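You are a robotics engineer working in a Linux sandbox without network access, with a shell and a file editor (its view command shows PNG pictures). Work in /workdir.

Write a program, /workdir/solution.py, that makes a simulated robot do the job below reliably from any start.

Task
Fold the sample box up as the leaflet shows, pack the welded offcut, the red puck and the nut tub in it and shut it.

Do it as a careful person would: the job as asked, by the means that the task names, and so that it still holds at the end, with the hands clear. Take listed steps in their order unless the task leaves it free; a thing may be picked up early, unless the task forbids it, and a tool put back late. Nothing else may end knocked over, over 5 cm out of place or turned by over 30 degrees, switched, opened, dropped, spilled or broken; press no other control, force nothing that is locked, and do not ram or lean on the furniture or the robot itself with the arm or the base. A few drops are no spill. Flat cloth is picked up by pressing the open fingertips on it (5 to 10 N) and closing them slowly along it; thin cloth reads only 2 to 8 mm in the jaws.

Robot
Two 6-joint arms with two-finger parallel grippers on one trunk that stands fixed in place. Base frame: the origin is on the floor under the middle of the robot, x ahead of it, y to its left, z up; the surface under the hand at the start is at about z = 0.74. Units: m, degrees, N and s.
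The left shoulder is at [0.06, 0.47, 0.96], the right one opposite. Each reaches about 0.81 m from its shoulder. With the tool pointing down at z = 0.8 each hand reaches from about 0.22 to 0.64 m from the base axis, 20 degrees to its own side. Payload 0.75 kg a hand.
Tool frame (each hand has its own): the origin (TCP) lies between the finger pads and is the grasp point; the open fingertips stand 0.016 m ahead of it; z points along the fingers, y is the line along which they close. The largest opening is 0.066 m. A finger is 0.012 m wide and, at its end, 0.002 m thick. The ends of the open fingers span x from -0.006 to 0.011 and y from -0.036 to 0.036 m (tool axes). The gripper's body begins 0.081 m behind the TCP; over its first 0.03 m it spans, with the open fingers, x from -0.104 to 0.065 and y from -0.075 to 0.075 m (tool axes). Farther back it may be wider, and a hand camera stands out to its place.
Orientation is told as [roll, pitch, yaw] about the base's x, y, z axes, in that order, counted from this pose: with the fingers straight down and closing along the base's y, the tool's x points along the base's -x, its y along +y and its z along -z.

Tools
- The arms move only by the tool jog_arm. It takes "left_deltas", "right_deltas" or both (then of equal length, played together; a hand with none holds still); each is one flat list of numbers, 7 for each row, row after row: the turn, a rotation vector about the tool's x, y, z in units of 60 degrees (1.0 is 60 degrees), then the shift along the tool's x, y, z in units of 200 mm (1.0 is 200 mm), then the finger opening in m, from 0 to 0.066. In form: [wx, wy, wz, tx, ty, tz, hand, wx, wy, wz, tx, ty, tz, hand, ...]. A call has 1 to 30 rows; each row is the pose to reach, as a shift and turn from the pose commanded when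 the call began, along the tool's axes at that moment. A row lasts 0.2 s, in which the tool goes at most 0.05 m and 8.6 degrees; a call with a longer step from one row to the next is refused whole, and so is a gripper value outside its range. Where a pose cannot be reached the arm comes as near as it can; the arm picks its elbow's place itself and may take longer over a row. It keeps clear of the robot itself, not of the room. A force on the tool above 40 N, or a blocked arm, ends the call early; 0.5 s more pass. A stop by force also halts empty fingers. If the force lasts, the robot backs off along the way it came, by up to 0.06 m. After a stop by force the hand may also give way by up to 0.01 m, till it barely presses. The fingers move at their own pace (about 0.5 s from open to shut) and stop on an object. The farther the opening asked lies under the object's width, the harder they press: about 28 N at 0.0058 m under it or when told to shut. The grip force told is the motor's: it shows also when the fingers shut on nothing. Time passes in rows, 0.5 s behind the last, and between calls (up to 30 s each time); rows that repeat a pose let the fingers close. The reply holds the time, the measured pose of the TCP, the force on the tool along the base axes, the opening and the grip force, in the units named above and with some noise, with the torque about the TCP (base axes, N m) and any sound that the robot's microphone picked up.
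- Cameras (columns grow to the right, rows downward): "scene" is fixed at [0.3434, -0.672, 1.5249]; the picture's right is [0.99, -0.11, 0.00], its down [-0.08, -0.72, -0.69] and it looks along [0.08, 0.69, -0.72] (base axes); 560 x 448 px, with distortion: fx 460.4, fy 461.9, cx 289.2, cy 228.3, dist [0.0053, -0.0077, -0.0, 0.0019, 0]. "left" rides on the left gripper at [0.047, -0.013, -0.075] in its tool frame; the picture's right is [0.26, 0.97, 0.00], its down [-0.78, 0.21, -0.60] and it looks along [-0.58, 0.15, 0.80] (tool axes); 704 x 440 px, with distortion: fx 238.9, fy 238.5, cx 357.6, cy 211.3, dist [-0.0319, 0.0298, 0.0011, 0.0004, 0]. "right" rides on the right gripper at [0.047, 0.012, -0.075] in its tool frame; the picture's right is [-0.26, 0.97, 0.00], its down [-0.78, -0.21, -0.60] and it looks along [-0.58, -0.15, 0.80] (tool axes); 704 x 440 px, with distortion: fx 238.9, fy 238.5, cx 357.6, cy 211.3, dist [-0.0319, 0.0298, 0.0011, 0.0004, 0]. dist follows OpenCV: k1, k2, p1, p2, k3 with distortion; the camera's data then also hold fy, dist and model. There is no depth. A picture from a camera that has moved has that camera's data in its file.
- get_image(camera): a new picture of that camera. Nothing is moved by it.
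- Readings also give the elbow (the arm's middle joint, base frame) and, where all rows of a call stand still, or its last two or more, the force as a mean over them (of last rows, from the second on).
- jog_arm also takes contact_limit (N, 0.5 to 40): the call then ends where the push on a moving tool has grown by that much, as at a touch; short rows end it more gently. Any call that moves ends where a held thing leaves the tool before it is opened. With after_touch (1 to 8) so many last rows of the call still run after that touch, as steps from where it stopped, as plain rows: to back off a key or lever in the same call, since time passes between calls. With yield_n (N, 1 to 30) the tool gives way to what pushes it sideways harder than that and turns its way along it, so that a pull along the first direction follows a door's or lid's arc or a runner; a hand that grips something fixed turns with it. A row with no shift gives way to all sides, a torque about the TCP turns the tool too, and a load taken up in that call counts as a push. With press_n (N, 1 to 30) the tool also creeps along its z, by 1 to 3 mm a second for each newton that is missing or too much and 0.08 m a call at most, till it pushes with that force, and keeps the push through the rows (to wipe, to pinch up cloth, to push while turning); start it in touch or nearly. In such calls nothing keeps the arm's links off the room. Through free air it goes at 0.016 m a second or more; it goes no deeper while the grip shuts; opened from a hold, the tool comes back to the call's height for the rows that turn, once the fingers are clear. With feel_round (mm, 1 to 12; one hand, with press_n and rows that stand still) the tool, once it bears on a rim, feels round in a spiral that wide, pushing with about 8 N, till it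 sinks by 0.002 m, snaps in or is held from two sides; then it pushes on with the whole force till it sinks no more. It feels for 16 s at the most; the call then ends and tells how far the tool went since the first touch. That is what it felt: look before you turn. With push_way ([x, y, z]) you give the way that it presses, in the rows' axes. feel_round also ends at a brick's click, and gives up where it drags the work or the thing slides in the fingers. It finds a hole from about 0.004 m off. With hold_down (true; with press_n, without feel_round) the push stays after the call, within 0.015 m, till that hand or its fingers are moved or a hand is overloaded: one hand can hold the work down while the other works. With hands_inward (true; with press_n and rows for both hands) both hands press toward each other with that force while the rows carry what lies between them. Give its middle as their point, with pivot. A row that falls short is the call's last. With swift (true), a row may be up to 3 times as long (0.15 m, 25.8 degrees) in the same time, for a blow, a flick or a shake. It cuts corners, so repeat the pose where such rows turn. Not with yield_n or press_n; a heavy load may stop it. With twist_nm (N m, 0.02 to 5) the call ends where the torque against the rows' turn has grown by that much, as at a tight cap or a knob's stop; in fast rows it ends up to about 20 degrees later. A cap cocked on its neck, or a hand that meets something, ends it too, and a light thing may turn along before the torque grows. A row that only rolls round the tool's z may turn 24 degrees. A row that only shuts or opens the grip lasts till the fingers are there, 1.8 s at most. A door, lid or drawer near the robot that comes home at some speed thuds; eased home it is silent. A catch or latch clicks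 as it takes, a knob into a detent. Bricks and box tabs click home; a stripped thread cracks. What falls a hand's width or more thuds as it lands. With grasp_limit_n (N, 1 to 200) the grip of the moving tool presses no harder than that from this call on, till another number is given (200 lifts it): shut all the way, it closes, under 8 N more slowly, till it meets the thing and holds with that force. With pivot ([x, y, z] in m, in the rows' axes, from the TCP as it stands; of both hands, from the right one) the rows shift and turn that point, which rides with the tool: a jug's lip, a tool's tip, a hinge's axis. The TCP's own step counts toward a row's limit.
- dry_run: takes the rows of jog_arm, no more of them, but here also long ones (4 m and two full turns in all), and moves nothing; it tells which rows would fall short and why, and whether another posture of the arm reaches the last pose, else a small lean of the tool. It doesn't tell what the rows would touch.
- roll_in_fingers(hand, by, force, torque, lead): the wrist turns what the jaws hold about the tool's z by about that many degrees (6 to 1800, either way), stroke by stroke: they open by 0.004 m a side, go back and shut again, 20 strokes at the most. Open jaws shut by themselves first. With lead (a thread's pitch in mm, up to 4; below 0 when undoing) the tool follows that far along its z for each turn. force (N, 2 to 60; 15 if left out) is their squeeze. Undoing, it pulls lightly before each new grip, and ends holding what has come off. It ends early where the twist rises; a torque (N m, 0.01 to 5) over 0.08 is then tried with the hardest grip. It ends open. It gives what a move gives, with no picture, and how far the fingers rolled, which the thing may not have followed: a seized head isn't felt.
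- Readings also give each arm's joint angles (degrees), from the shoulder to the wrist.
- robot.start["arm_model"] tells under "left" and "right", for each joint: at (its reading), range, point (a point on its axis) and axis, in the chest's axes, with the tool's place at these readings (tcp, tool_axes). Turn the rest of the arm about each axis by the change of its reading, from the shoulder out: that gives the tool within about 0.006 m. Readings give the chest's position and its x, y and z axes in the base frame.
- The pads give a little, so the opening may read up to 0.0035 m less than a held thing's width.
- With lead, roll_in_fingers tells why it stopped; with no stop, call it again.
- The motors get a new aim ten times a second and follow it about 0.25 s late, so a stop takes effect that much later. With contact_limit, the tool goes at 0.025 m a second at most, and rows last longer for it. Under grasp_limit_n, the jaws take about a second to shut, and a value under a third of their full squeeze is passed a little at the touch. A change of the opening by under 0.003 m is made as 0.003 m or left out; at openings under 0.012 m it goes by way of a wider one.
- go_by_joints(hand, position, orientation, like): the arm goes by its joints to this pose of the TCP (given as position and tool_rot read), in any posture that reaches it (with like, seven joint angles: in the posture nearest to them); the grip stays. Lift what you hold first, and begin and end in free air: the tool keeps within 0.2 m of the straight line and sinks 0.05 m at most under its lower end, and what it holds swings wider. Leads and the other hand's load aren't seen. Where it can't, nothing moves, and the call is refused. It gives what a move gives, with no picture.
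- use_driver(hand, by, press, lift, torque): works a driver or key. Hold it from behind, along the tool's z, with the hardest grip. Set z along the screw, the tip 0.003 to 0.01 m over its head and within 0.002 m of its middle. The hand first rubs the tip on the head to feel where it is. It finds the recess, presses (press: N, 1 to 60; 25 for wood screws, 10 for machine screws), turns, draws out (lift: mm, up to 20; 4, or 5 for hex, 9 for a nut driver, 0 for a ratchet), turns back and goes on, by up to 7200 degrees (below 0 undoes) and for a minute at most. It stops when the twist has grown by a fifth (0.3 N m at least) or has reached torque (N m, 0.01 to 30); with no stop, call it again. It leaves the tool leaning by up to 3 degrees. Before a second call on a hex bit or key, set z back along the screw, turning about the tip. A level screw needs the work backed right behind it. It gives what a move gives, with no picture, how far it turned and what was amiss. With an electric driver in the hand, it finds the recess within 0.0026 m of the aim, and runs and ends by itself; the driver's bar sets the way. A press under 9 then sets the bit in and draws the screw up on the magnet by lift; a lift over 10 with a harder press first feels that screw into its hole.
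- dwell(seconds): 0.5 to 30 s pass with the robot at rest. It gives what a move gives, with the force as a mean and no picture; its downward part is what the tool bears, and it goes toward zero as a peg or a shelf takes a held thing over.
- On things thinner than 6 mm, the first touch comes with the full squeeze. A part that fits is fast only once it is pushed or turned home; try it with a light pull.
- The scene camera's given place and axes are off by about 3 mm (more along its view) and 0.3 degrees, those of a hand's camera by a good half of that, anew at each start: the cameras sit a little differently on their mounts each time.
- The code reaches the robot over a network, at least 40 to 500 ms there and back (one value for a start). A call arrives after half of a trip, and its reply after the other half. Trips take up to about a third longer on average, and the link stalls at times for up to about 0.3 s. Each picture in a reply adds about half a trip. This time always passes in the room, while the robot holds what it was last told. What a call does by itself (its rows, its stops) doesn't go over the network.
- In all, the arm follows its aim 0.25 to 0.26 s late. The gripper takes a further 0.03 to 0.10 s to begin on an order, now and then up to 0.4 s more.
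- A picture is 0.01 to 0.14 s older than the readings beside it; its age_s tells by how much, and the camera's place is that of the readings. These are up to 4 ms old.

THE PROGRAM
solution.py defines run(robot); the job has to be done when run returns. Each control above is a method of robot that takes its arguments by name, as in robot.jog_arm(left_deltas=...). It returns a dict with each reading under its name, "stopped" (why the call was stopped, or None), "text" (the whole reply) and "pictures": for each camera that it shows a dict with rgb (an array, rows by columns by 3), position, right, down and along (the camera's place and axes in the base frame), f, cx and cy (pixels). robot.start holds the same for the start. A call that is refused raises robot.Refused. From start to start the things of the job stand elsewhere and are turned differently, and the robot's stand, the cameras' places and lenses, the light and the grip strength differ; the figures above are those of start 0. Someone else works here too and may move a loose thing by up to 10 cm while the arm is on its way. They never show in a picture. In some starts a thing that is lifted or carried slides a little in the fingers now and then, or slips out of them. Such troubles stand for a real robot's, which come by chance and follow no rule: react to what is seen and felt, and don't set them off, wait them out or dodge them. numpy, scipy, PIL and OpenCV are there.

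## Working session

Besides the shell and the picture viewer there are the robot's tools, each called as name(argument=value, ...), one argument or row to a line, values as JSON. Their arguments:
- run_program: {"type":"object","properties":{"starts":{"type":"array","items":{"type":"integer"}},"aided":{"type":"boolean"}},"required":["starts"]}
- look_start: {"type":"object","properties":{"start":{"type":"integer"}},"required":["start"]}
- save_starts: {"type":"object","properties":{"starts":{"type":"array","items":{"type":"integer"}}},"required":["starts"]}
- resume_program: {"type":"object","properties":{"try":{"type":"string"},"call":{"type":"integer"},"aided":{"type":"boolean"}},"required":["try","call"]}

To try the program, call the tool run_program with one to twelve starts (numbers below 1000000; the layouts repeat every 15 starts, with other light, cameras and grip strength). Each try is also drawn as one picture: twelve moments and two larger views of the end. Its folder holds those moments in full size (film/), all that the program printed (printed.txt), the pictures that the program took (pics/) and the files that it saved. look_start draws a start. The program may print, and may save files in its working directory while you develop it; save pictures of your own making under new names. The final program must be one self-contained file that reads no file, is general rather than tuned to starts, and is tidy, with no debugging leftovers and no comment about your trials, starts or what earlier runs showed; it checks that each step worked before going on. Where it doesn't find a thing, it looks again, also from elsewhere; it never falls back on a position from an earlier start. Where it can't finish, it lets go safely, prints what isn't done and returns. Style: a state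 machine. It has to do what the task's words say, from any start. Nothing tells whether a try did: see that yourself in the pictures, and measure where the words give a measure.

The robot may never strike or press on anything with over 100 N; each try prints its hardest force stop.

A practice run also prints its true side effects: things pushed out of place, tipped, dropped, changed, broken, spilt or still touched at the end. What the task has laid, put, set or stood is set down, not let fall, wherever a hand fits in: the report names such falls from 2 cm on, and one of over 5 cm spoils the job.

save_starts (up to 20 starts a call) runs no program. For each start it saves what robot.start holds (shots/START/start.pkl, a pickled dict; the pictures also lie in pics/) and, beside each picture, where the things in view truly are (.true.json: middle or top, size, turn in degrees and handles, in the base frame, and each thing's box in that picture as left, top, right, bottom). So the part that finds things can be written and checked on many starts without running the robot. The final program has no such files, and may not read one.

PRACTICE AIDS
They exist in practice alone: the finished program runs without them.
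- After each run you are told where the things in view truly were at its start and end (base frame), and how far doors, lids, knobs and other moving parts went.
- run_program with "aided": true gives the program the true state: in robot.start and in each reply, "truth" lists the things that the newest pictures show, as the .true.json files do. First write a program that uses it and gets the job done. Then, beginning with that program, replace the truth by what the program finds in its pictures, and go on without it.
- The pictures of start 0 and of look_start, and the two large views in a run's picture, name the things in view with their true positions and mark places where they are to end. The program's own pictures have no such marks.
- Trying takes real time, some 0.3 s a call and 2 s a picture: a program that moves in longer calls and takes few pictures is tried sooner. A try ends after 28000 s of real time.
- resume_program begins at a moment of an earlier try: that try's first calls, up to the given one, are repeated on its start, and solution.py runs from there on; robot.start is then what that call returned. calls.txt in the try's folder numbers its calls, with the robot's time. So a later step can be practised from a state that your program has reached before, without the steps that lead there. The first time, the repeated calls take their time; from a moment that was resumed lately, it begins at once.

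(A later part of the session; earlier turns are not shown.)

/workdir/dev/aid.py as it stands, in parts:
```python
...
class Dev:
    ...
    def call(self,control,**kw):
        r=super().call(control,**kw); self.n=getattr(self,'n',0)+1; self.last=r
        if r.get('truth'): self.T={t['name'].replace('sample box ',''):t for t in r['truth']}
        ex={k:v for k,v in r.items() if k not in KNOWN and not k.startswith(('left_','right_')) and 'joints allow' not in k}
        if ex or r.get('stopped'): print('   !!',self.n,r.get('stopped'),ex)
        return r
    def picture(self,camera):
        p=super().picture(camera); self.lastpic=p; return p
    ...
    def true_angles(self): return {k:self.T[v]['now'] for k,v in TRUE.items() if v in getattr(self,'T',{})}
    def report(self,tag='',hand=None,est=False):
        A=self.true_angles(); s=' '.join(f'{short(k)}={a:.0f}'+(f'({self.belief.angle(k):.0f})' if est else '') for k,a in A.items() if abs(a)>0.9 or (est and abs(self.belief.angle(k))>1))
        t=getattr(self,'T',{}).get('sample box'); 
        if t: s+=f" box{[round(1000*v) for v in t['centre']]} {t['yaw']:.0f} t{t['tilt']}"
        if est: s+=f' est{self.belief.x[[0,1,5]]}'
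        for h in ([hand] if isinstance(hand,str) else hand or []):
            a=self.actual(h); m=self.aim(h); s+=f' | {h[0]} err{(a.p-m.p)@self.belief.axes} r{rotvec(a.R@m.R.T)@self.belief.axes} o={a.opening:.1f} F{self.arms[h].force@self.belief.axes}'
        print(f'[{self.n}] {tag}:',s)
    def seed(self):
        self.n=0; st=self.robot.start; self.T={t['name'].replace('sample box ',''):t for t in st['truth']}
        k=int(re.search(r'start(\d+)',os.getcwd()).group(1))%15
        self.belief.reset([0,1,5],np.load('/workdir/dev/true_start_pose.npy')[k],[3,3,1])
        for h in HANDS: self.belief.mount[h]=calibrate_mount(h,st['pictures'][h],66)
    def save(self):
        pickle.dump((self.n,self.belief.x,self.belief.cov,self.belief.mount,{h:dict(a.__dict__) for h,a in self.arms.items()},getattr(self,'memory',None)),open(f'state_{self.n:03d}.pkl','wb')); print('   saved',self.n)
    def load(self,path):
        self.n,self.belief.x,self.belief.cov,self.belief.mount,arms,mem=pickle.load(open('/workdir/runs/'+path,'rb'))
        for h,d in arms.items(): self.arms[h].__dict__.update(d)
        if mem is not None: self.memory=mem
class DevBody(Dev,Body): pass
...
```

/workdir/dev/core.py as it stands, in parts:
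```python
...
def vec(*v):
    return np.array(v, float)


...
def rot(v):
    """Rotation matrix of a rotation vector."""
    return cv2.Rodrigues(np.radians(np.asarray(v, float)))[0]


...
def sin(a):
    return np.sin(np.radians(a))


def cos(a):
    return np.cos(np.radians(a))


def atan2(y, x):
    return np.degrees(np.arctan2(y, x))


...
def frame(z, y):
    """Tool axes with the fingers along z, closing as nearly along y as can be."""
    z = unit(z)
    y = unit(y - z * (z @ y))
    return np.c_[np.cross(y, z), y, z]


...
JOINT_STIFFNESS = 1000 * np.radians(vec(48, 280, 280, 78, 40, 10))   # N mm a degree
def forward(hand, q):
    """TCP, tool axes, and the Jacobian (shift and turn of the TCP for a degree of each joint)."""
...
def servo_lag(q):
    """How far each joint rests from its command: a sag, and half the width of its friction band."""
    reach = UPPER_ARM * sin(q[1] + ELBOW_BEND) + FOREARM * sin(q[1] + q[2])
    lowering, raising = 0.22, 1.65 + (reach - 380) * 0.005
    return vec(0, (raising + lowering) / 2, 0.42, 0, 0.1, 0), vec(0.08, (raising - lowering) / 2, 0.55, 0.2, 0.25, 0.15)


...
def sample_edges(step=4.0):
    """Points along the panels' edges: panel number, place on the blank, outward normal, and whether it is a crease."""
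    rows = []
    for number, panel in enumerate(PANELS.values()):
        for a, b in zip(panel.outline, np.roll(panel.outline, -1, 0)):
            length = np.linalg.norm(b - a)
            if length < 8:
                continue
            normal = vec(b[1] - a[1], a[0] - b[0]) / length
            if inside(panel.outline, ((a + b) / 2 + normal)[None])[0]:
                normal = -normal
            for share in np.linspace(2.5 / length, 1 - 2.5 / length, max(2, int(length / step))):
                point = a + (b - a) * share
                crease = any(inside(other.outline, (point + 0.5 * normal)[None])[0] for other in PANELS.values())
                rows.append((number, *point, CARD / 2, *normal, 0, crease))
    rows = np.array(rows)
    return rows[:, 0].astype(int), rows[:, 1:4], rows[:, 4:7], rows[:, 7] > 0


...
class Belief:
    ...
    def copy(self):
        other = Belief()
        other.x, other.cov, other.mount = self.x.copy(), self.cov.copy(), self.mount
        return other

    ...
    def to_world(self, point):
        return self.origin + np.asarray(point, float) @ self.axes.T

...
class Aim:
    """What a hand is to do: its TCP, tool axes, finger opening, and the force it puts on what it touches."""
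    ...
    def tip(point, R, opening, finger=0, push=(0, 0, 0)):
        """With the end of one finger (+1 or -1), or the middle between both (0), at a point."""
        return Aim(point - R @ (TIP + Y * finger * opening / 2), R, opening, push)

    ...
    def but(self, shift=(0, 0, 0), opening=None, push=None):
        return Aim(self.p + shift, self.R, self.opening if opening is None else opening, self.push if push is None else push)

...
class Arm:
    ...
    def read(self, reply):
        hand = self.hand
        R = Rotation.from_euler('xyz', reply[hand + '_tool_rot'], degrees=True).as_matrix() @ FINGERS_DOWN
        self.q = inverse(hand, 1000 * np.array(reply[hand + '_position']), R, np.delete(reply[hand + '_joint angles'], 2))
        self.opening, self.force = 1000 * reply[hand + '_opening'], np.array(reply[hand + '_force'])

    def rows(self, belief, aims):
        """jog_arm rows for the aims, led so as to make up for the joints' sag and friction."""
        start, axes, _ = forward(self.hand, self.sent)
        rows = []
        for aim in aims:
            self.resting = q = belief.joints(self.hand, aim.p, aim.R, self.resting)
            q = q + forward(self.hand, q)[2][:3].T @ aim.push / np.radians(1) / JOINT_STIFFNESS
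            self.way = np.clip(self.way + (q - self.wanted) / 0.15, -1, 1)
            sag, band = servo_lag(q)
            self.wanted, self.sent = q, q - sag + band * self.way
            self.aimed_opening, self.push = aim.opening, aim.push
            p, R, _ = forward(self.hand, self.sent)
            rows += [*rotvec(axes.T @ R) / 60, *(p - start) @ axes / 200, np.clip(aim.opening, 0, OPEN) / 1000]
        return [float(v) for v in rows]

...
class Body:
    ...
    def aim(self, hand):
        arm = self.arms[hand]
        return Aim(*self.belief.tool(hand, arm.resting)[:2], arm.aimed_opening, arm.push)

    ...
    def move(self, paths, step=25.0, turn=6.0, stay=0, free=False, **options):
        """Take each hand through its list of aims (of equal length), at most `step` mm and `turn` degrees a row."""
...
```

run_program(
  starts=[13],
  aided=true,
)

```text
start 13: the program ran to its end; ended at 23 s after 20 calls; force stops 0; side effects: labbox is still touched; picture: runs/013_start13/film.png
truly, at the start (base frame, m): sample box middle [0.418, -0.005, 0.741], turned -11.0 degrees; welded offcut middle [0.452, -0.307, 0.751], turned 140.0 degrees; sample box inside top [0.418, -0.003, 0.743], turned -11.0 degrees; red puck middle [0.405, -0.23, 0.75], turned -86.0 degrees; nut tub middle [0.454, 0.294, 0.753], turned -41.0 degrees; sample box left back ear middle [0.333, 0.091, 0.741], turned to 0.0 degrees (shut 90.0, open 0.0); sample box left lid wing middle [0.357, 0.163, 0.741], turned to 0.0 degrees (shut 90.0, open 0.0); sample box left side middle [0.317, 0.015, 0.741], turned to 0.0 degrees (shut 90.0, open 0.0); sample box back wall middle [0.433, 0.071, 0.741], turned to -0.0 degrees (shut 90.0, open 0.0); sample box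 inner wall middle [0.394, -0.124, 0.741], turned to 0.0 degrees (shut 90.0, open 0.0); sample box lid middle [0.447, 0.142, 0.741], turned to -0.0 degrees (shut 90.0, open 0.0); sample box wall top middle [0.398, -0.103, 0.741], turned to -0.0 degrees (shut 90.0, open 0.0); sample box front wall middle [0.402, -0.081, 0.741], turned to -0.0 degrees (shut 90.0, open 0.0); sample box lid flap middle [0.461, 0.209, 0.741], turned to 0.0 degrees (shut 90.0, open 0.0); sample box left front ear middle [0.302, -0.062, 0.741], turned to 0.0 degrees (shut 90.0, open 0.0); sample box right front ear middle [0.503, -0.102, 0.741], turned to -0.0 degrees (shut 90.0, open 0.0)
truly, at the end (base frame, m): sample box middle [0.418, -0.005, 0.741], turned -12.0 degrees; welded offcut middle [0.452, -0.307, 0.751], turned 140.0 degrees; sample box inside top [0.418, -0.003, 0.743], turned -12.0 degrees; red puck middle [0.405, -0.23, 0.75], turned -86.0 degrees; nut tub middle [0.454, 0.294, 0.753], turned -41.0 degrees; sample box left side middle [0.318, 0.016, 0.747], turned to 17.1 degrees (shut 90.0, open 0.0); sample box left front ear middle [0.303, -0.061, 0.747], turned to 0.0 degrees (shut 90.0, open 0.0); sample box left back ear middle [0.334, 0.091, 0.747], turned to 0.0 degrees (shut 90.0, open 0.0); sample box front wall middle [0.402, -0.081, 0.742], turned to 0.0 degrees (shut 90.0, open 0.0); sample box back wall middle [0.434, 0.071, 0.742], turned to 0.0 degrees (shut 90.0, open 0.0); sample box wall top middle [0.398, -0.103, 0.742], turned to -0.0 degrees (shut 90.0, open 0.0); sample box inner wall middle [0.393, -0.124, 0.742], turned to -0.0 degrees (shut 90.0, open 0.0); sample box left lid wing middle [0.358, 0.163, 0.742], turned to 0.0 degrees (shut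 90.0, open 0.0); sample box lid middle [0.448, 0.142, 0.742], turned to -0.0 degrees (shut 90.0, open 0.0); sample box right side middle [0.518, -0.026, 0.742], turned to 0.0 degrees (shut 90.0, open 0.0); sample box right front ear middle [0.502, -0.102, 0.742], turned to -0.0 degrees (shut 90.0, open 0.0)
truly, parts that move: sample box left back ear turns from 90 (shut) to 0 (open) degrees: 0 at the start, 0 to 0 on the way, 0 at the end; sample box left lid wing turns from 90 (shut) to 0 (open) degrees: 0 at the start, 0 to 0 on the way, 0 at the end; sample box left side turns from 90 (shut) to 0 (open) degrees: 0 at the start, 0 to 40.1 on the way, 17.1 at the end; sample box back wall turns from 90 (shut) to 0 (open) degrees: -0 at the start, -0 to -0 on the way, 0 at the end; sample box inner wall turns from 90 (shut) to 0 (open) degrees: 0 at the start, 0 to 0 on the way, -0 at the end; sample box lid turns from 90 (shut) to 0 (open) degrees: -0 at the start, -0 to -0 on the way, -0 at the end; sample box wall top turns from 90 (shut) to 0 (open) degrees: -0 at the start, -0 to -0 on the way, -0 at the end; sample box front wall turns from 90 (shut) to 0 (open) degrees: -0 at the start, -0 to -0 on the way, 0 at the end
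[2] seen:  box[418, -5, 741] -11 t0 est[416.4  -4.3 -11.4] | r err[-1.9 -1.2 -4.4] r[-0.4  0.6 -0. ] o=66.0 F[ -7.4 -15.   -0.5]
[4] above:  box[418, -5, 741] -11 t0 est[416.   -4.3 -11.7] | r err[-0.7  0.  -1.8] r[-0.1  0.1 -0. ] o=66.0 F[-1.3 -1.7  3.2]
[5] near:  box[418, -5, 741] -11 t0 | r err[1.3 1.2 1.2] r[ 0.3 -0.1 -0. ] o=66.0 F[0.2 2.5 4.1]
[7] pressed:  box[418, -5, 741] -11 t0 est[415.8  -4.5 -11.7] | r err[ 0.3 -2.  -0.6] r[-0.4 -0.4  0.6] o=66.0 F[ 0.2 -5.8 16.9]
   saved 7
[8] closed:  box[418, -5, 741] -11 t0 | r err[-1.6 -2.2 -0.2] r[-1.  -0.1  0.9] o=61.7 F[ -4.  -11.7  19.6]
[9] th5 phi0 w58: S-=4 box[418, -5, 741] -11 t0 | r err[-1.8 -2.2  0.1] r[-0.8 -0.1  0.9] o=61.6 F[ -5.8 -15.8  20.1]
[10] th10 phi3 w58: S-=9 box[418, -5, 741] -11 t0 | r err[-1.7 -2.1  0.1] r[-0.6 -0.2  0.9] o=61.3 F[ -5.4 -15.2  19. ]
[11] th15 phi6 w57: S-=14 box[418, -5, 741] -11 t0 | r err[-2.  -1.9  0.2] r[-0.7 -0.3  1. ] o=61.0 F[ -6.6 -17.9  20.3]
[12] th20 phi9 w57: S-=19 box[418, -5, 741] -12 t0 | r err[-1.6 -1.8  0.6] r[-0.9 -0.2  1. ] o=60.5 F[ -6.8 -19.2  21.4]
[13] th30 phi15 w55: S-=30 box[418, -5, 741] -12 t0 | r err[-1.5 -1.6  1.1] r[-0.4 -0.1  0.8] o=59.2 F[ -6.7 -17.3  21.4]
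[14] th40 phi22 w53: S-=40 box[418, -5, 741] -12 t0 | r err[-1.3 -1.6  1.2] r[-0.5 -0.1  0.7] o=57.2 F[ -8.6 -19.1  23. ]
[15] th50 phi28 w51: S-=17 box[418, -5, 741] -12 t0 | r err[-0.7 -0.1  0.5] r[-0.6  0.1 -0.6] o=49.6 F[ -8.2 -18.7  22.5]
[18] released: S-=17 box[418, -5, 741] -12 t0 | r err[-1.  -0.2  0.5] r[-0.5 -0.2 -0.9] o=64.8 F[ 6.9 13.   3.2]
[19] back: S-=17 box[418, -5, 741] -12 t0 | r err[-1.8 -1.1  0.2] r[-0.1 -0.1  0.8] o=65.8 F[ 4.7 18.3  1.9]
   saved 19
```

```bash
cd /workdir; cat runs/013_start13/calls.txt | cut -c1-120 | tail -6
cat > solution.py <<'E'
import sys; sys.path.insert(0,'/workdir/dev')
from aid import *
def run(robot):
    try: job(robot)
    except Trouble as e: print('TROUBLE',e)
def job(robot):
    b=DevBody(robot); b.load('013_start13/state_019.pkl'); B=b.belief; h='right'; s=-1
    y0=-10; a=25
    def pose(phi,w,lift=0,push=0,lean=5):
        A=B.axes; out=A@X*s; 
        R0=frame(A@vec(0,sin(lean),-cos(lean)),-A@X)       # +y finger is the outer one for s=-1
        R=rot(A@Y*(-s)*phi)@R0
        return Aim.tip(B.to_world([s*(84-a),y0,3+lift]),R,w,-1,-Z*push)
    def at(th,c,squeeze):
        e=vec(a+37*cos(th),37*sin(th)-3+1.5*(1-cos(th))); r=np.linalg.norm(e); d=np.degrees(np.arcsin(c/r))
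        return atan2(e[1],e[0])-d, r*cos(d)-0.2*c-squeeze
    b.move({h:[pose(-2,57,0,14)]},stay=3,grasp_limit_n=10); b.report('closed',h)
    for th in (30,45,60):
        phi,w=at(th,11,3)
        b.move({h:[pose(phi,w,0,14)]},stay=1,turn=3); b.report(f'th{th} phi{phi:.0f} w{w:.0f}',h)
    b.move({h:[pose(phi,62,0,14),pose(10,66,0,14)]},stay=2); b.report('released',h)
    for phi,w in ((10,50),(15,43),(22,35),(25,28),(25,22),(25,40),(30,21),(35,19),(35,38),(35,19),(42,17),(42,38),(42,17),(50,14),(50,38),(30,40)):
        b.move({h:[pose(phi,w,0,14)]},stay=2,turn=4); b.report(f'phi{phi:.0f} w{w:.0f}',h)
    b.picture(h); b.picture('scene')
    for k in range(3): b.call('dwell',seconds=10); b.report('wait')
    b.save()
E
```

```text
15 19.1 s jog_arm
16 19.2 s get_image
17 19.3 s get_image
18 20.8 s jog_arm
19 22.9 s jog_arm
20 23.1 s get_image
```

resume_program(
  try="013_start13",
  call=19,
  aided=true,
)

```text
start 13: the program ran to its end; ended at 36 s after 9 calls; force stops 1, the hardest at 40 N; side effects: labbox is still touched; picture: runs/014_start13/film.png
truly, at the start (base frame, m): sample box middle [0.418, -0.005, 0.741], turned -11.0 degrees; welded offcut middle [0.452, -0.307, 0.751], turned 140.0 degrees; sample box inside top [0.418, -0.003, 0.743], turned -11.0 degrees; red puck middle [0.405, -0.23, 0.75], turned -86.0 degrees; nut tub middle [0.454, 0.294, 0.753], turned -41.0 degrees; sample box left back ear middle [0.333, 0.091, 0.741], turned to 0.0 degrees (shut 90.0, open 0.0); sample box left lid wing middle [0.357, 0.163, 0.741], turned to 0.0 degrees (shut 90.0, open 0.0); sample box left side middle [0.317, 0.015, 0.741], turned to 0.0 degrees (shut 90.0, open 0.0); sample box back wall middle [0.433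, 0.071, 0.741], turned to -0.0 degrees (shut 90.0, open 0.0); sample box inner wall middle [0.394, -0.124, 0.741], turned to 0.0 degrees (shut 90.0, open 0.0); sample box lid middle [0.447, 0.142, 0.741], turned to -0.0 degrees (shut 90.0, open 0.0); sample box wall top middle [0.398, -0.103, 0.741], turned to -0.0 degrees (shut 90.0, open 0.0); sample box front wall middle [0.402, -0.081, 0.741], turned to -0.0 degrees (shut 90.0, open 0.0); sample box lid flap middle [0.461, 0.209, 0.741], turned to 0.0 degrees (shut 90.0, open 0.0); sample box left front ear middle [0.302, -0.062, 0.741], turned to 0.0 degrees (shut 90.0, open 0.0); sample box right front ear middle [0.503, -0.102, 0.741], turned to -0.0 degrees (shut 90.0, open 0.0)
truly, at the end (base frame, m): sample box middle [0.419, -0.004, 0.741], turned -12.0 degrees; welded offcut middle [0.452, -0.307, 0.751], turned 140.0 degrees; sample box inside top [0.419, -0.003, 0.743], turned -12.0 degrees; red puck middle [0.405, -0.23, 0.75], turned -86.0 degrees; nut tub middle [0.454, 0.294, 0.753], turned -41.0 degrees; sample box left side middle [0.325, 0.016, 0.756], turned to 49.1 degrees (shut 90.0, open 0.0); sample box left front ear middle [0.309, -0.061, 0.755], turned to 0.0 degrees (shut 90.0, open 0.0); sample box left back ear middle [0.341, 0.091, 0.755], turned to 0.0 degrees (shut 90.0, open 0.0); sample box front wall middle [0.403, -0.081, 0.742], turned to 0.0 degrees (shut 90.0, open 0.0); sample box back wall middle [0.435, 0.072, 0.742], turned to 0.0 degrees (shut 90.0, open 0.0); sample box wall top middle [0.398, -0.102, 0.742], turned to -0.0 degrees (shut 90.0, open 0.0); sample box inner wall middle [0.394, -0.123, 0.742], turned to -0.0 degrees (shut 90.0, open 0.0); sample box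 left lid wing middle [0.36, 0.164, 0.742], turned to 0.0 degrees (shut 90.0, open 0.0); sample box lid middle [0.45, 0.143, 0.742], turned to -0.0 degrees (shut 90.0, open 0.0); sample box right side middle [0.519, -0.026, 0.742], turned to 0.0 degrees (shut 90.0, open 0.0); sample box right front ear middle [0.503, -0.102, 0.742], turned to 0.0 degrees (shut 90.0, open 0.0)
truly, parts that move: sample box left back ear turns from 90 (shut) to 0 (open) degrees: 0 at the start, 0 to 0 on the way, 0 at the end; sample box left lid wing turns from 90 (shut) to 0 (open) degrees: 0 at the start, 0 to 0 on the way, 0 at the end; sample box left side turns from 90 (shut) to 0 (open) degrees: 0 at the start, 0 to 61 on the way, 49.1 at the end; sample box back wall turns from 90 (shut) to 0 (open) degrees: -0 at the start, -0 to -0 on the way, 0 at the end; sample box inner wall turns from 90 (shut) to 0 (open) degrees: 0 at the start, 0 to 0 on the way, -0 at the end; sample box lid turns from 90 (shut) to 0 (open) degrees: -0 at the start, -0 to -0 on the way, -0 at the end; sample box wall top turns from 90 (shut) to 0 (open) degrees: -0 at the start, -0 to -0 on the way, -0 at the end; sample box front wall turns from 90 (shut) to 0 (open) degrees: -0 at the start, -0 to -0 on the way, 0 at the end
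[20] closed: S-=19 box[417, -5, 741] -12 t0 | r err[-2.7 -1.7  0.3] r[-0.8  0.1  0.7] o=56.9 F[ -6.2 -15.   14.9]
[21] th30 phi5 w53: S-=30 box[417, -5, 741] -12 t0 | r err[-3.9 -1.5  0.6] r[-0.7  0.1  0.8] o=55.0 F[ -6.  -16.   18.5]
[22] th45 phi14 w50: S-=46 box[418, -5, 741] -12 t0 | r err[-3.7 -1.3  0.5] r[-0.4  0.   0.9] o=52.3 F[ -7.6 -18.   21.2]
[23] th60 phi22 w46: S-=61 box[418, -5, 741] -12 t0 | r err[-3.5 -1.3  1.3] r[-0.2  0.1  1. ] o=48.6 F[ -4.9 -11.   22. ]
[24] released: S-=27 box[418, -5, 741] -12 t0 | r err[-2.  -0.7  0.4] r[-0.3 -0.1  0. ] o=65.6 F[ 5.5 15.7  4.3]
[25] phi10 w50: S-=28 box[418, -5, 741] -12 t0 | r err[-5.8 -0.7  0.8] r[-0.8  0.2  0.4] o=56.6 F[-5.1 -9.8 21.5]
[26] phi15 w43: S-=37 box[418, -5, 741] -12 t0 | r err[-8.1 -0.9  2.2] r[-0.6  0.6  0.4] o=55.3 F[-11.5 -22.3  23.8]
[27] phi22 w35: S-=49 box[418, -5, 741] -12 t0 | r err[-10.1  -0.6   4.4] r[-0.7  0.9  0.6] o=53.0 F[-12.  -25.   26.7]
   !! 28 stopped in row 2 (right hand): the force on the tool passed its limit at 40 N (the readings are from after the stop); the commanded pose is now the measured one {'stopped in row 2 (right hand)': 'the force on the tool passed its limit at 40 N (the readings are from after the stop); the commanded pose is now the measured one'}
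TROUBLE stopped in row 2 (right hand): the force on the tool passed its limit at 40 N (the readings are from after the stop); the commanded pose is now the measured one
```

```bash
cd /workdir; python3 - <<'E'
s=open('solution.py').read()
a=s.index("    b.move({h:[pose(-2,57")
s=s[:a]+'''    P=9
    def stroke(th0,th1,c,phimax=45):
        path=[]
        for th in np.linspace(th0,th1,int((th1-th0)/8)+2):
            phi,w=at(th,c,0)
            if phi>phimax:
                e=vec(a+37*cos(th),37*sin(th)-3+1.5*(1-cos(th))); phi=phimax; w=e@[cos(phi),sin(phi)]+1.5*sin(th-phi)-0.2*(e@[-sin(phi),cos(phi)])
            path.append(pose(phi,w-2,0,P))
        b.move({h:[path[0].but(opening=path[0].opening+8)]},stay=0)
        b.move({h:path},stay=1,turn=4); b.report(f'to {th1} phi{phi:.0f} w{w:.0f}',h); return phi,w
    b.move({h:[pose(-2,59,0,P)]},stay=1,grasp_limit_n=10); b.report('closed',h)
    phi,w=stroke(19,65,11)
    b.move({h:[pose(phi,62,0,P),pose(0,66,0,P)]},stay=2); b.report('released',h)
    phi,w=stroke(30,90,17)
    b.move({h:[pose(phi,60,0,P),pose(15,60,0,P)]},stay=2); b.report('released',h); b.save()
    phi,w=stroke(55,110,18)
    b.move({h:[pose(phi,55,0,P),pose(25,55,0,P)]},stay=2); b.report('released',h)
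    phi,w=stroke(70,130,18)
    b.move({h:[pose(phi,50,0,P),pose(30,50,0,P)]},stay=2); b.report('released',h); b.save()
    phi,w=stroke(85,130,18)
    b.call('dwell',seconds=10); b.report('held')
    b.move({h:[pose(phi,50,0,P),pose(30,50,0,P)]},stay=2); b.report('released',h)
    b.picture(h); b.picture('scene')
    for k in range(2): b.call('dwell',seconds=10); b.report('wait')
    b.save()
'''
open('solution.py','w').write(s)
E
```

```text
(no output)
```

resume_program(
  try="013_start13",
  call=19,
  aided=true,
)

```text
start 13: the program ran to its end; ended at 39 s after 8 calls; force stops 0; side effects: labbox is still touched; picture: runs/015_start13/film.png
truly, at the start (base frame, m): sample box middle [0.418, -0.005, 0.741], turned -11.0 degrees; welded offcut middle [0.452, -0.307, 0.751], turned 140.0 degrees; sample box inside top [0.418, -0.003, 0.743], turned -11.0 degrees; red puck middle [0.405, -0.23, 0.75], turned -86.0 degrees; nut tub middle [0.454, 0.294, 0.753], turned -41.0 degrees; sample box left back ear middle [0.333, 0.091, 0.741], turned to 0.0 degrees (shut 90.0, open 0.0); sample box left lid wing middle [0.357, 0.163, 0.741], turned to 0.0 degrees (shut 90.0, open 0.0); sample box left side middle [0.317, 0.015, 0.741], turned to 0.0 degrees (shut 90.0, open 0.0); sample box back wall middle [0.433, 0.071, 0.741], turned to -0.0 degrees (shut 90.0, open 0.0); sample box inner wall middle [0.394, -0.124, 0.741], turned to 0.0 degrees (shut 90.0, open 0.0); sample box lid middle [0.447, 0.142, 0.741], turned to -0.0 degrees (shut 90.0, open 0.0); sample box wall top middle [0.398, -0.103, 0.741], turned to -0.0 degrees (shut 90.0, open 0.0); sample box front wall middle [0.402, -0.081, 0.741], turned to -0.0 degrees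 (shut 90.0, open 0.0); sample box lid flap middle [0.461, 0.209, 0.741], turned to 0.0 degrees (shut 90.0, open 0.0); sample box left front ear middle [0.302, -0.062, 0.741], turned to 0.0 degrees (shut 90.0, open 0.0); sample box right front ear middle [0.503, -0.102, 0.741], turned to -0.0 degrees (shut 90.0, open 0.0)
truly, at the end (base frame, m): sample box middle [0.427, -0.003, 0.741], turned -11.0 degrees; welded offcut middle [0.452, -0.307, 0.751], turned 140.0 degrees; red puck middle [0.405, -0.23, 0.75], turned -86.0 degrees; nut tub middle [0.454, 0.294, 0.753], turned -41.0 degrees; sample box left side middle [0.329, 0.016, 0.751], turned to 32.3 degrees (shut 90.0, open 0.0); sample box left front ear middle [0.314, -0.061, 0.751], turned to 0.0 degrees (shut 90.0, open 0.0); sample box left back ear middle [0.344, 0.092, 0.751], turned to 0.0 degrees (shut 90.0, open 0.0); sample box front wall middle [0.411, -0.08, 0.742], turned to 0.0 degrees (shut 90.0, open 0.0); sample box back wall middle [0.442, 0.073, 0.742], turned to 0.0 degrees (shut 90.0, open 0.0); sample box wall top middle [0.407, -0.101, 0.742], turned to 0.0 degrees (shut 90.0, open 0.0); sample box inner wall middle [0.403, -0.122, 0.742], turned to 0.0 degrees (shut 90.0, open 0.0); sample box left lid wing middle [0.366, 0.165, 0.742], turned to 0.0 degrees (shut 90.0, open 0.0); sample box lid middle [0.456, 0.144, 0.742], turned to -0.0 degrees (shut 90.0, open 0.0); sample box right side middle [0.527, -0.024, 0.742], turned to 0.0 degrees (shut 90.0, open 0.0); sample box right front ear middle [0.512, -0.101, 0.742], turned to 0.1 degrees (shut 90.0, open 0.0); sample box right back ear middle [0.542, 0.052, 0.742], turned to 0.0 degrees (shut 90.0, open 0.0)
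truly, parts that move: sample box left back ear turns from 90 (shut) to 0 (open) degrees: 0 at the start, 0 to 0 on the way, 0 at the end; sample box left lid wing turns from 90 (shut) to 0 (open) degrees: 0 at the start, 0 to 0 on the way, 0 at the end; sample box left side turns from 90 (shut) to 0 (open) degrees: 0 at the start, 0 to 67.2 on the way, 32.3 at the end; sample box back wall turns from 90 (shut) to 0 (open) degrees: -0 at the start, -0 to -0 on the way, 0 at the end; sample box inner wall turns from 90 (shut) to 0 (open) degrees: 0 at the start, 0 to 0 on the way, 0 at the end; sample box lid turns from 90 (shut) to 0 (open) degrees: -0 at the start, -0 to -0 on the way, -0 at the end; sample box wall top turns from 90 (shut) to 0 (open) degrees: -0 at the start, -0 to -0 on the way, 0 at the end; sample box front wall turns from 90 (shut) to 0 (open) degrees: -0 at the start, -0 to -0 on the way, 0 at the end
[20] closed: S-=17 box[418, -5, 742] -12 t0 | r err[-1.1  0.   3.6] r[ 0.  -0.2  0.3] o=60.0 F[-0.3 -1.7 -0.5]
[22] to 65 phi25 w48: S-=52 box[421, -5, 741] -11 t0 | r err[-4.4 -0.9  1.2] r[-0.3  0.3  0.9] o=48.5 F[ -9.4 -19.5  16.3]
[23] released: S-=22 box[422, -5, 741] -11 t0 | r err[-2.1 -0.5  0.2] r[-0.  -0.1  0.3] o=64.0 F[ 5.  18.1 -1.9]
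[25] to 90 phi32 w37: S-=67 box[424, -5, 741] -11 t0 | r err[-9.8  1.6  2. ] r[-0.2  0.6  1. ] o=35.8 F[-11.7 -22.3  18.5]
[26] released: S-=32 box[427, -3, 741] -11 t0 | r err[-6.7  2.4  0.9] r[0.6 0.1 0.8] o=59.6 F[ 6.6 21.2 -1.9]
   saved 26
TROUBLE the right hand cannot reach [355.   0. 765.]
```

```bash
cd /workdir; python3 - <<'E'
s=open('dev/aid.py').read()
s=s.replace("""        return r
    def picture""","""        if 'left_force' in r:
            with open('log.pkl','ab') as f: pickle.dump((self.n,control,{h:(a.q,a.sent.copy(),a.way.copy(),a.push,a.force,np.array(r[h+'_wrist_torque']),a.opening,r[h+'_grasp_force'],a.resting) for h,a in self.arms.items()},self.true_angles()),f)
        return r
    def picture""",1)
open('dev/aid.py','w').write(s)
s=open('solution.py').read()
s=s.replace("P=9","P=13").replace("    b.move({h:[pose(-2,59,0,P)]},stay=1,grasp_limit_n=10); b.report('closed',h)","""    b.call('dwell',seconds=.5)
    for p in (14,12,9,6,9,13): b.move({h:[pose(-2,66,0,p)]},stay=1,grasp_limit_n=10); b.report(f'P{p}',h)""").replace("phimax=45","phimax=38")
open('solution.py','w').write(s)
E
cat > dev/lg.py <<'E'
import sys,pickle; sys.path.insert(0,'/workdir/dev')
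from core import *
np.set_printoptions(precision=2,suppress=True,linewidth=220)
def load(run):
    f=open(f'/workdir/runs/{run}/log.pkl','rb'); o=[]
    while True:
        try: o.append(pickle.load(f))
        except EOFError: return o
if __name__=='__main__':
    h=sys.argv[2]
    for n,c,d,A in load(sys.argv[1]):
        q,sent,way,push,F,T,o,g,rest=d[h]; J=forward(h,q)[2]; tau=(J[:3].T@F/np.radians(1)+J[3:].T@T*1000); sag,band=servo_lag(q)
        print(n,c[:3],'q-sent-sag',(q-sent-sag)[:5],'tau/K',(tau/JOINT_STIFFNESS)[:5],'way',way[:3].round(0),'q-rest',(q-rest)[:3],push[2],g)
E
```

```text
(no output)
```

resume_program(
  try="013_start13",
  call=19,
  aided=true,
)

```text
start 13: the program ran to its end; ended at 43 s after 13 calls; force stops 1, the hardest at 41 N; side effects: none; picture: runs/016_start13/film.png
truly, at the start (base frame, m): sample box middle [0.418, -0.005, 0.741], turned -11.0 degrees; welded offcut middle [0.452, -0.307, 0.751], turned 140.0 degrees; sample box inside top [0.418, -0.003, 0.743], turned -11.0 degrees; red puck middle [0.405, -0.23, 0.75], turned -86.0 degrees; nut tub middle [0.454, 0.294, 0.753], turned -41.0 degrees; sample box left back ear middle [0.333, 0.091, 0.741], turned to 0.0 degrees (shut 90.0, open 0.0); sample box left lid wing middle [0.357, 0.163, 0.741], turned to 0.0 degrees (shut 90.0, open 0.0); sample box left side middle [0.317, 0.015, 0.741], turned to 0.0 degrees (shut 90.0, open 0.0); sample box back wall middle [0.433, 0.071, 0.741], turned to -0.0 degrees (shut 90.0, open 0.0); sample box inner wall middle [0.394, -0.124, 0.741], turned to 0.0 degrees (shut 90.0, open 0.0); sample box lid middle [0.447, 0.142, 0.741], turned to -0.0 degrees (shut 90.0, open 0.0); sample box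 wall top middle [0.398, -0.103, 0.741], turned to -0.0 degrees (shut 90.0, open 0.0); sample box front wall middle [0.402, -0.081, 0.741], turned to -0.0 degrees (shut 90.0, open 0.0); sample box lid flap middle [0.461, 0.209, 0.741], turned to 0.0 degrees (shut 90.0, open 0.0); sample box left front ear middle [0.302, -0.062, 0.741], turned to 0.0 degrees (shut 90.0, open 0.0); sample box right front ear middle [0.503, -0.102, 0.741], turned to -0.0 degrees (shut 90.0, open 0.0)
truly, at the end (base frame, m): sample box middle [0.418, -0.005, 0.742], turned -12.0 degrees; welded offcut middle [0.452, -0.307, 0.751], turned 140.0 degrees; sample box inside top [0.419, -0.003, 0.743], turned -12.0 degrees; red puck middle [0.405, -0.23, 0.75], turned -86.0 degrees; nut tub middle [0.454, 0.294, 0.753], turned -41.0 degrees; sample box left side middle [0.323, 0.015, 0.755], turned to 46.4 degrees (shut 90.0, open 0.0); sample box left front ear middle [0.308, -0.062, 0.755], turned to 0.0 degrees (shut 90.0, open 0.0); sample box left back ear middle [0.339, 0.09, 0.755], turned to 0.0 degrees (shut 90.0, open 0.0); sample box front wall middle [0.402, -0.081, 0.742], turned to 0.0 degrees (shut 90.0, open 0.0); sample box back wall middle [0.434, 0.071, 0.742], turned to 0.0 degrees (shut 90.0, open 0.0); sample box wall top middle [0.398, -0.102, 0.742], turned to -0.0 degrees (shut 90.0, open 0.0); sample box inner wall middle [0.394, -0.123, 0.742], turned to 0.0 degrees (shut 90.0, open 0.0); sample box left lid wing middle [0.358, 0.164, 0.742], turned to 0.0 degrees (shut 90.0, open 0.0); sample box lid middle [0.449, 0.142, 0.742], turned to -0.0 degrees (shut 90.0, open 0.0); sample box right side middle [0.519, -0.026, 0.742], turned to 0.0 degrees (shut 90.0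, open 0.0); sample box right front ear middle [0.502, -0.102, 0.742], turned to 0.0 degrees (shut 90.0, open 0.0)
truly, parts that move: sample box left back ear turns from 90 (shut) to 0 (open) degrees: 0 at the start, 0 to 0 on the way, 0 at the end; sample box left lid wing turns from 90 (shut) to 0 (open) degrees: 0 at the start, 0 to 0 on the way, 0 at the end; sample box left side turns from 90 (shut) to 0 (open) degrees: 0 at the start, 0 to 95.5 on the way, 46.4 at the end; sample box back wall turns from 90 (shut) to 0 (open) degrees: -0 at the start, -0 to -0 on the way, 0 at the end; sample box inner wall turns from 90 (shut) to 0 (open) degrees: 0 at the start, 0 to 0 on the way, 0 at the end; sample box lid turns from 90 (shut) to 0 (open) degrees: -0 at the start, -0 to -0 on the way, -0 at the end; sample box wall top turns from 90 (shut) to 0 (open) degrees: -0 at the start, -0 to -0 on the way, -0 at the end; sample box front wall turns from 90 (shut) to 0 (open) degrees: -0 at the start, -0 to -0 on the way, 0 at the end
[21] P14: S-=17 box[418, -5, 741] -12 t0 | r err[-2.  -1.2  0.2] r[-0.1 -0.1  0.8] o=65.8 F[ 4.8 15.3  2.5]
[22] P12: S-=17 box[418, -5, 741] -12 t0 | r err[-2.2 -2.5  0.2] r[-0.4 -0.1  0.4] o=65.6 F[ 1.8  9.7 -0.7]
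[23] P9: S-=17 box[418, -5, 742] -12 t0 | r err[-1.4  0.2  3. ] r[-0.1 -0.2 -0. ] o=65.6 F[-2.3 -9.8 -0.8]
[24] P6: S-=17 box[418, -5, 742] -12 t0 | r err[-1.1  1.   3.2] r[ 0.2 -0.   0.1] o=65.6 F[-1.5 -3.  -2.7]
[25] P9: S-=17 box[418, -5, 741] -12 t0 | r err[-1.1  0.4 -0.1] r[-0.1 -0.3  0.2] o=65.6 F[-0.2 -1.3 12.6]
[26] P13: S-=17 box[418, -5, 741] -12 t0 | r err[-1.2  0.1 -0.2] r[-0.2 -0.4  0.6] o=65.9 F[-0.9  0.7 14.7]
[28] to 65 phi25 w48: S-=68 box[418, -5, 741] -12 t0 | r err[-1.8  0.3  1. ] r[0.1 0.2 0.7] o=47.6 F[ -7.8 -17.1  19.7]
[29] released: S-=31 box[418, -5, 741] -12 t0 | r err[-0.9 -0.3  0.2] r[ 0.1 -0.3  1. ] o=64.9 F[ 6.  18.3  1.2]
[31] to 90 phi32 w37: S-=96 box[418, -5, 741] -12 t0 | r err[-2.1  0.3  0.8] r[-0.4  0.1 -0.4] o=33.7 F[-10.3 -18.8  20.8]
   !! 32 stopped in row 2 (right hand): the force on the tool passed its limit at 41 N (the readings are from after the stop); the commanded pose is now the measured one {'stopped in row 2 (right hand)': 'the force on the tool passed its limit at 41 N (the readings are from after the stop); the commanded pose is now the measured one'}
TROUBLE stopped in row 2 (right hand): the force on the tool passed its limit at 41 N (the readings are from after the stop); the commanded pose is now the measured one
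```

```bash
cd /workdir; python3 dev/lg.py 016_start13 right
```

```text
20 dwe q-sent-sag [ 0.1  -0.8  -0.8   0.08 -0.39] tau/K [ 0.06 -0.99 -1.38 -0.13 -4.73] way [ 1. -1.  1.] q-rest [ 0.18 -0.3   0.55] -14.0 0.6
21 jog q-sent-sag [ 0.1  -0.8  -0.8   0.08 -0.39] tau/K [-0.04 -0.9  -1.25 -0.19 -4.29] way [ 1. -1.  1.] q-rest [ 0.18 -0.3   0.55] -14.0 0.2
22 jog q-sent-sag [ 0.13 -0.63 -0.18 -0.09 -0.05] tau/K [ 0.78 -0.26 -0.6  -0.06 -2.3 ] way [ 1. -1.  0.] q-rest [ 0.21 -0.35  0.63] -12.0 0.0
23 jog q-sent-sag [ 0.14 -0.27 -0.02 -0.1   0.37] tau/K [-0.43  0.45  0.71  0.02  2.54] way [ 1. -1. -1.] q-rest [ 0.22 -0.33 -0.01] -9.0 0.0
24 jog q-sent-sag [0.06 0.06 0.19 0.18 0.23] tau/K [0.45 0.46 0.41 0.03 1.15] way [ 1. -1. -1.] q-rest [ 0.14 -0.34 -0.01] -6.0 0.1
25 jog q-sent-sag [ 0.14 -2.05 -0.67 -0.22 -0.15] tau/K [-0.22 -1.34 -0.61 -0.19  0.15] way [1. 1. 0.] q-rest [ 0.22  0.04 -0.07] -9.0 0.1
26 jog q-sent-sag [ 0.18 -2.51 -1.31 -0.38 -0.49] tau/K [ 0.68 -1.75 -0.96 -0.23 -1.17] way [1. 1. 1.] q-rest [ 0.26  0.03 -0.02] -13.0 0.6
27 jog q-sent-sag [ 0.72 -2.62 -0.04 -0.35 -0.37] tau/K [ 0.25 -1.49 -0.2  -0.4   2.44] way [-1.  1. -1.] q-rest [ 0.64 -0.07  0.16] -13.0 0.0
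28 jog q-sent-sag [ 0.23 -2.62 -0.35  0.51  0.73] tau/K [ 1.23 -1.47  0.08  0.26  5.91] way [-1.  1. -1.] q-rest [ 0.15  0.03 -0.21] -13.0 0.2
29 jog q-sent-sag [ 0.07 -0.61 -0.86 -0.05 -0.52] tau/K [-0.23 -0.88 -1.39 -0.16 -5.14] way [ 1. -1.  1.] q-rest [ 0.15 -0.23  0.44] -13.0 0.7
30 jog q-sent-sag [ 0.59 -1.98 -0.28  0.21  0.46] tau/K [ 0.52 -0.95  0.4   0.07  4.41] way [-1.  0. -1.] q-rest [ 0.53 -0.02 -0.03] -13.0 0.0
31 jog q-sent-sag [ 0.28 -2.84  0.07  0.61  0.62] tau/K [ 2.15 -1.45  0.13  0.57  7.08] way [-1.  1. -1.] q-rest [ 0.2  -0.16  0.18] -13.0 0.0
32 jog q-sent-sag [ -5.64   9.7  -18.53  13.85  18.99] tau/K [ 3.2   0.46  1.08 -0.15  6.63] way [ 1. -1.  1.] q-rest [ -5.56  10.11 -17.27] -13.0 0.2
```

```bash
cd /workdir; python3 - <<'E'
s=open('dev/core.py').read()
s=s.replace("self.wanted, self.sent = q, q - sag + band * self.way","self.wanted, self.sent = q, q - sag + band * self.way * max(0, 1 - np.linalg.norm(aim.push) / 14)")
open('dev/core.py','w').write(s)
E
cat > solution.py <<'E'
import sys; sys.path.insert(0,'/workdir/dev')
from aid import *
def run(robot):
    try: job(robot)
    except Trouble as e: print('TROUBLE',e)
def job(robot):
    b=DevBody(robot); b.load('013_start13/state_019.pkl'); B=b.belief; h='right'; s=-1
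    y0=-10; a=25
    def pose(phi,w,lift=0,push=0,lean=12):
        A=B.axes; out=A@X*s; 
        R0=frame(A@vec(0,sin(lean),-cos(lean)),-A@X)       # +y finger is the outer one for s=-1
        R=rot(A@Y*(-s)*phi)@R0
        return Aim.tip(B.to_world([s*(84-a),y0,3+lift]),R,w,-1,-Z*push)
    def at(th,c,squeeze):
        e=vec(a+37*cos(th),37*sin(th)-3+1.5*(1-cos(th))); r=np.linalg.norm(e); d=np.degrees(np.arcsin(c/r))
        return atan2(e[1],e[0])-d, r*cos(d)-0.2*c-squeeze
    P=19
    def stroke(th0,th1,c,phimax=42):
        path=[]
        for th in np.linspace(th0,th1,int((th1-th0)/8)+2):
            phi,w=at(th,c,0)
            if phi>phimax:
                e=vec(a+37*cos(th),37*sin(th)-3+1.5*(1-cos(th))); phi=phimax; w=e@[cos(phi),sin(phi)]+1.5*sin(th-phi)-0.1*(e@[-sin(phi),cos(phi)])
            path.append(pose(phi,w-2,0,P))
        b.move({h:[path[0].but(opening=path[0].opening+8)]},stay=0,turn=4)
        b.move({h:path},stay=1,turn=4); b.report(f'to {th1} phi{phi:.0f} w{w:.0f}',h); return phi,w
    b.move({h:[pose(-2,66,0,P)]},stay=1,grasp_limit_n=10); b.report('pressed',h)
    phi,w=stroke(19,65,11)
    b.move({h:[pose(phi,62,0,P),pose(0,66,0,P)]},stay=2,step=4,turn=4); b.report('released',h)
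    phi,w=stroke(32,95,17)
    b.call('dwell',seconds=20); b.report('held')
    b.move({h:[pose(phi,60,0,P),pose(15,60,0,P)]},stay=2,step=4,turn=4); b.report('released',h); b.save()
    b.call('dwell',seconds=10); b.report('wait')
    phi,w=stroke(55,130,18)
    b.move({h:[pose(phi,55,0,P),pose(25,55,0,P)]},stay=2,step=4,turn=4); b.report('released',h)
    b.picture(h); b.picture('scene')
    b.save()
E
```

```text
(no output)
```

resume_program(
  try="013_start13",
  call=19,
  aided=true,
)

```text
start 13: the program ran to its end; ended at 72 s after 10 calls; force stops 0; side effects: labbox is still touched; picture: runs/017_start13/film.png
truly, at the start (base frame, m): sample box middle [0.418, -0.005, 0.741], turned -11.0 degrees; welded offcut middle [0.452, -0.307, 0.751], turned 140.0 degrees; sample box inside top [0.418, -0.003, 0.743], turned -11.0 degrees; red puck middle [0.405, -0.23, 0.75], turned -86.0 degrees; nut tub middle [0.454, 0.294, 0.753], turned -41.0 degrees; sample box left back ear middle [0.333, 0.091, 0.741], turned to 0.0 degrees (shut 90.0, open 0.0); sample box left lid wing middle [0.357, 0.163, 0.741], turned to 0.0 degrees (shut 90.0, open 0.0); sample box left side middle [0.317, 0.015, 0.741], turned to 0.0 degrees (shut 90.0, open 0.0); sample box back wall middle [0.433, 0.071, 0.741], turned to -0.0 degrees (shut 90.0, open 0.0); sample box inner wall middle [0.394, -0.124, 0.741], turned to 0.0 degrees (shut 90.0, open 0.0); sample box lid middle [0.447, 0.142, 0.741], turned to -0.0 degrees (shut 90.0, open 0.0); sample box wall top middle [0.398, -0.103, 0.741], turned to -0.0 degrees (shut 90.0, open 0.0); sample box front wall middle [0.402, -0.081, 0.741], turned to -0.0 degrees (shut 90.0, open 0.0);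 sample box lid flap middle [0.461, 0.209, 0.741], turned to 0.0 degrees (shut 90.0, open 0.0); sample box left front ear middle [0.302, -0.062, 0.741], turned to 0.0 degrees (shut 90.0, open 0.0); sample box right front ear middle [0.503, -0.102, 0.741], turned to -0.0 degrees (shut 90.0, open 0.0)
truly, at the end (base frame, m): sample box middle [0.418, -0.004, 0.741], turned -12.0 degrees; welded offcut middle [0.452, -0.307, 0.751], turned 140.0 degrees; red puck middle [0.405, -0.23, 0.75], turned -86.0 degrees; nut tub middle [0.454, 0.294, 0.753], turned -41.0 degrees; sample box left side middle [0.326, 0.015, 0.757], turned to 56.2 degrees (shut 90.0, open 0.0); sample box left front ear middle [0.31, -0.062, 0.757], turned to 0.0 degrees (shut 90.0, open 0.0); sample box left back ear middle [0.342, 0.09, 0.757], turned to 0.0 degrees (shut 90.0, open 0.0); sample box front wall middle [0.402, -0.081, 0.742], turned to 0.0 degrees (shut 90.0, open 0.0); sample box back wall middle [0.434, 0.072, 0.741], turned to 0.0 degrees (shut 90.0, open 0.0); sample box inner wall middle [0.393, -0.123, 0.742], turned to -0.0 degrees (shut 90.0, open 0.0); sample box left lid wing middle [0.359, 0.164, 0.742], turned to 0.0 degrees (shut 90.0, open 0.0); sample box lid middle [0.449, 0.143, 0.742], turned to 0.0 degrees (shut 90.0, open 0.0); sample box right side middle [0.519, -0.026, 0.742], turned to 0.0 degrees (shut 90.0, open 0.0); sample box right front ear middle [0.502, -0.102, 0.742], turned to -0.0 degrees (shut 90.0, open 0.0); sample box right back ear middle [0.534, 0.05, 0.742], turned to 0.0 degrees (shut 90.0, open 0.0); sample box right lid wing middle [0.541, 0.126, 0.742], turned to -0.0 degrees (shut 90.0, open 0.0)
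truly, parts that move: sample box left back ear turns from 90 (shut) to 0 (open) degrees: 0 at the start, 0 to 0 on the way, 0 at the end; sample box left lid wing turns from 90 (shut) to 0 (open) degrees: 0 at the start, 0 to 0 on the way, 0 at the end; sample box left side turns from 90 (shut) to 0 (open) degrees: 0 at the start, 0 to 96.3 on the way, 56.2 at the end; sample box back wall turns from 90 (shut) to 0 (open) degrees: -0 at the start, -0 to -0 on the way, 0 at the end; sample box inner wall turns from 90 (shut) to 0 (open) degrees: 0 at the start, 0 to 0 on the way, -0 at the end; sample box lid turns from 90 (shut) to 0 (open) degrees: -0 at the start, -0 to -0 on the way, 0 at the end; sample box wall top turns from 90 (shut) to 0 (open) degrees: -0 at the start, -0 to -0 on the way, -0 at the end; sample box front wall turns from 90 (shut) to 0 (open) degrees: -0 at the start, -0 to -0 on the way, 0 at the end
[20] pressed: S-=17 box[418, -5, 741] -12 t0 | r err[-1.7 -0.8  0.5] r[-0.7 -0.2  0.8] o=65.8 F[ 3.9 13.2 13.4]
[22] to 65 phi25 w48: S-=62 box[417, -5, 741] -12 t0 | r err[-5.1 -1.5  1.6] r[-0.2 -0.3  1.5] o=47.6 F[ 0.2 -0.5 21.6]
[23] released: S-=28 box[418, -5, 741] -12 t0 | r err[-3.6 -1.2  1. ] r[-0.6  0.6  0.6] o=64.4 F[ 2.3 10.  16. ]
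[25] to 95 phi34 w35: S-=96 box[417, -5, 741] -12 t0 | r err[-5.2 -1.   1.3] r[-0.6 -0.5 -0.1] o=31.7 F[-10.6 -19.8  23. ]
[26] held: S-=96 box[418, -5, 741] -12 t0
[27] released: S-=56 box[418, -4, 741] -12 t0 | r err[-4.3  0.3  1.1] r[-0.4  0.5  0.2] o=58.7 F[ 2.   6.  16.3]
   saved 27
[28] wait: S-=56 box[418, -4, 741] -12 t0
TROUBLE the right hand cannot reach [361.  -3. 761.]
```

```bash
cd /workdir; python3 - <<'E'
s=open('solution.py').read()
s=s.replace("013_start13/state_019.pkl","017_start13/state_027.pkl").replace("lean=12","lean=22")
a=s.index("    b.move({h:[pose(-2,66,0,P)]}")
s=s[:a]+'''    b.move({h:[pose(15,60,0,P)]},turn=3)
    for th,T in ((95,20),(95,60),(130,0),(130,5),(130,20),(130,60)):
        phi,w=stroke(60,th,18)
        while T>0: b.call('dwell',seconds=min(T,30)); T-=30
        b.report('held')
        b.move({h:[pose(phi,55,0,P),pose(22,60,0,P)]},stay=2,step=4,turn=4); b.report('released',h)
    b.picture(h); b.picture('scene')
    b.save()
'''
open('solution.py','w').write(s)
E
head -40 runs/017_start13/calls.txt | tail -14
```

```text
16 19.2 s get_image
17 19.3 s get_image
18 20.8 s jog_arm
19 22.9 s jog_arm
20 24.2 s jog_arm
21 24.9 s jog_arm
22 28.7 s jog_arm
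23 31.7 s jog_arm
24 32.5 s jog_arm
25 36.9 s jog_arm
26 57.5 s dwell
27 60.2 s jog_arm
28 70.8 s dwell
29 71.6 s jog_arm
```

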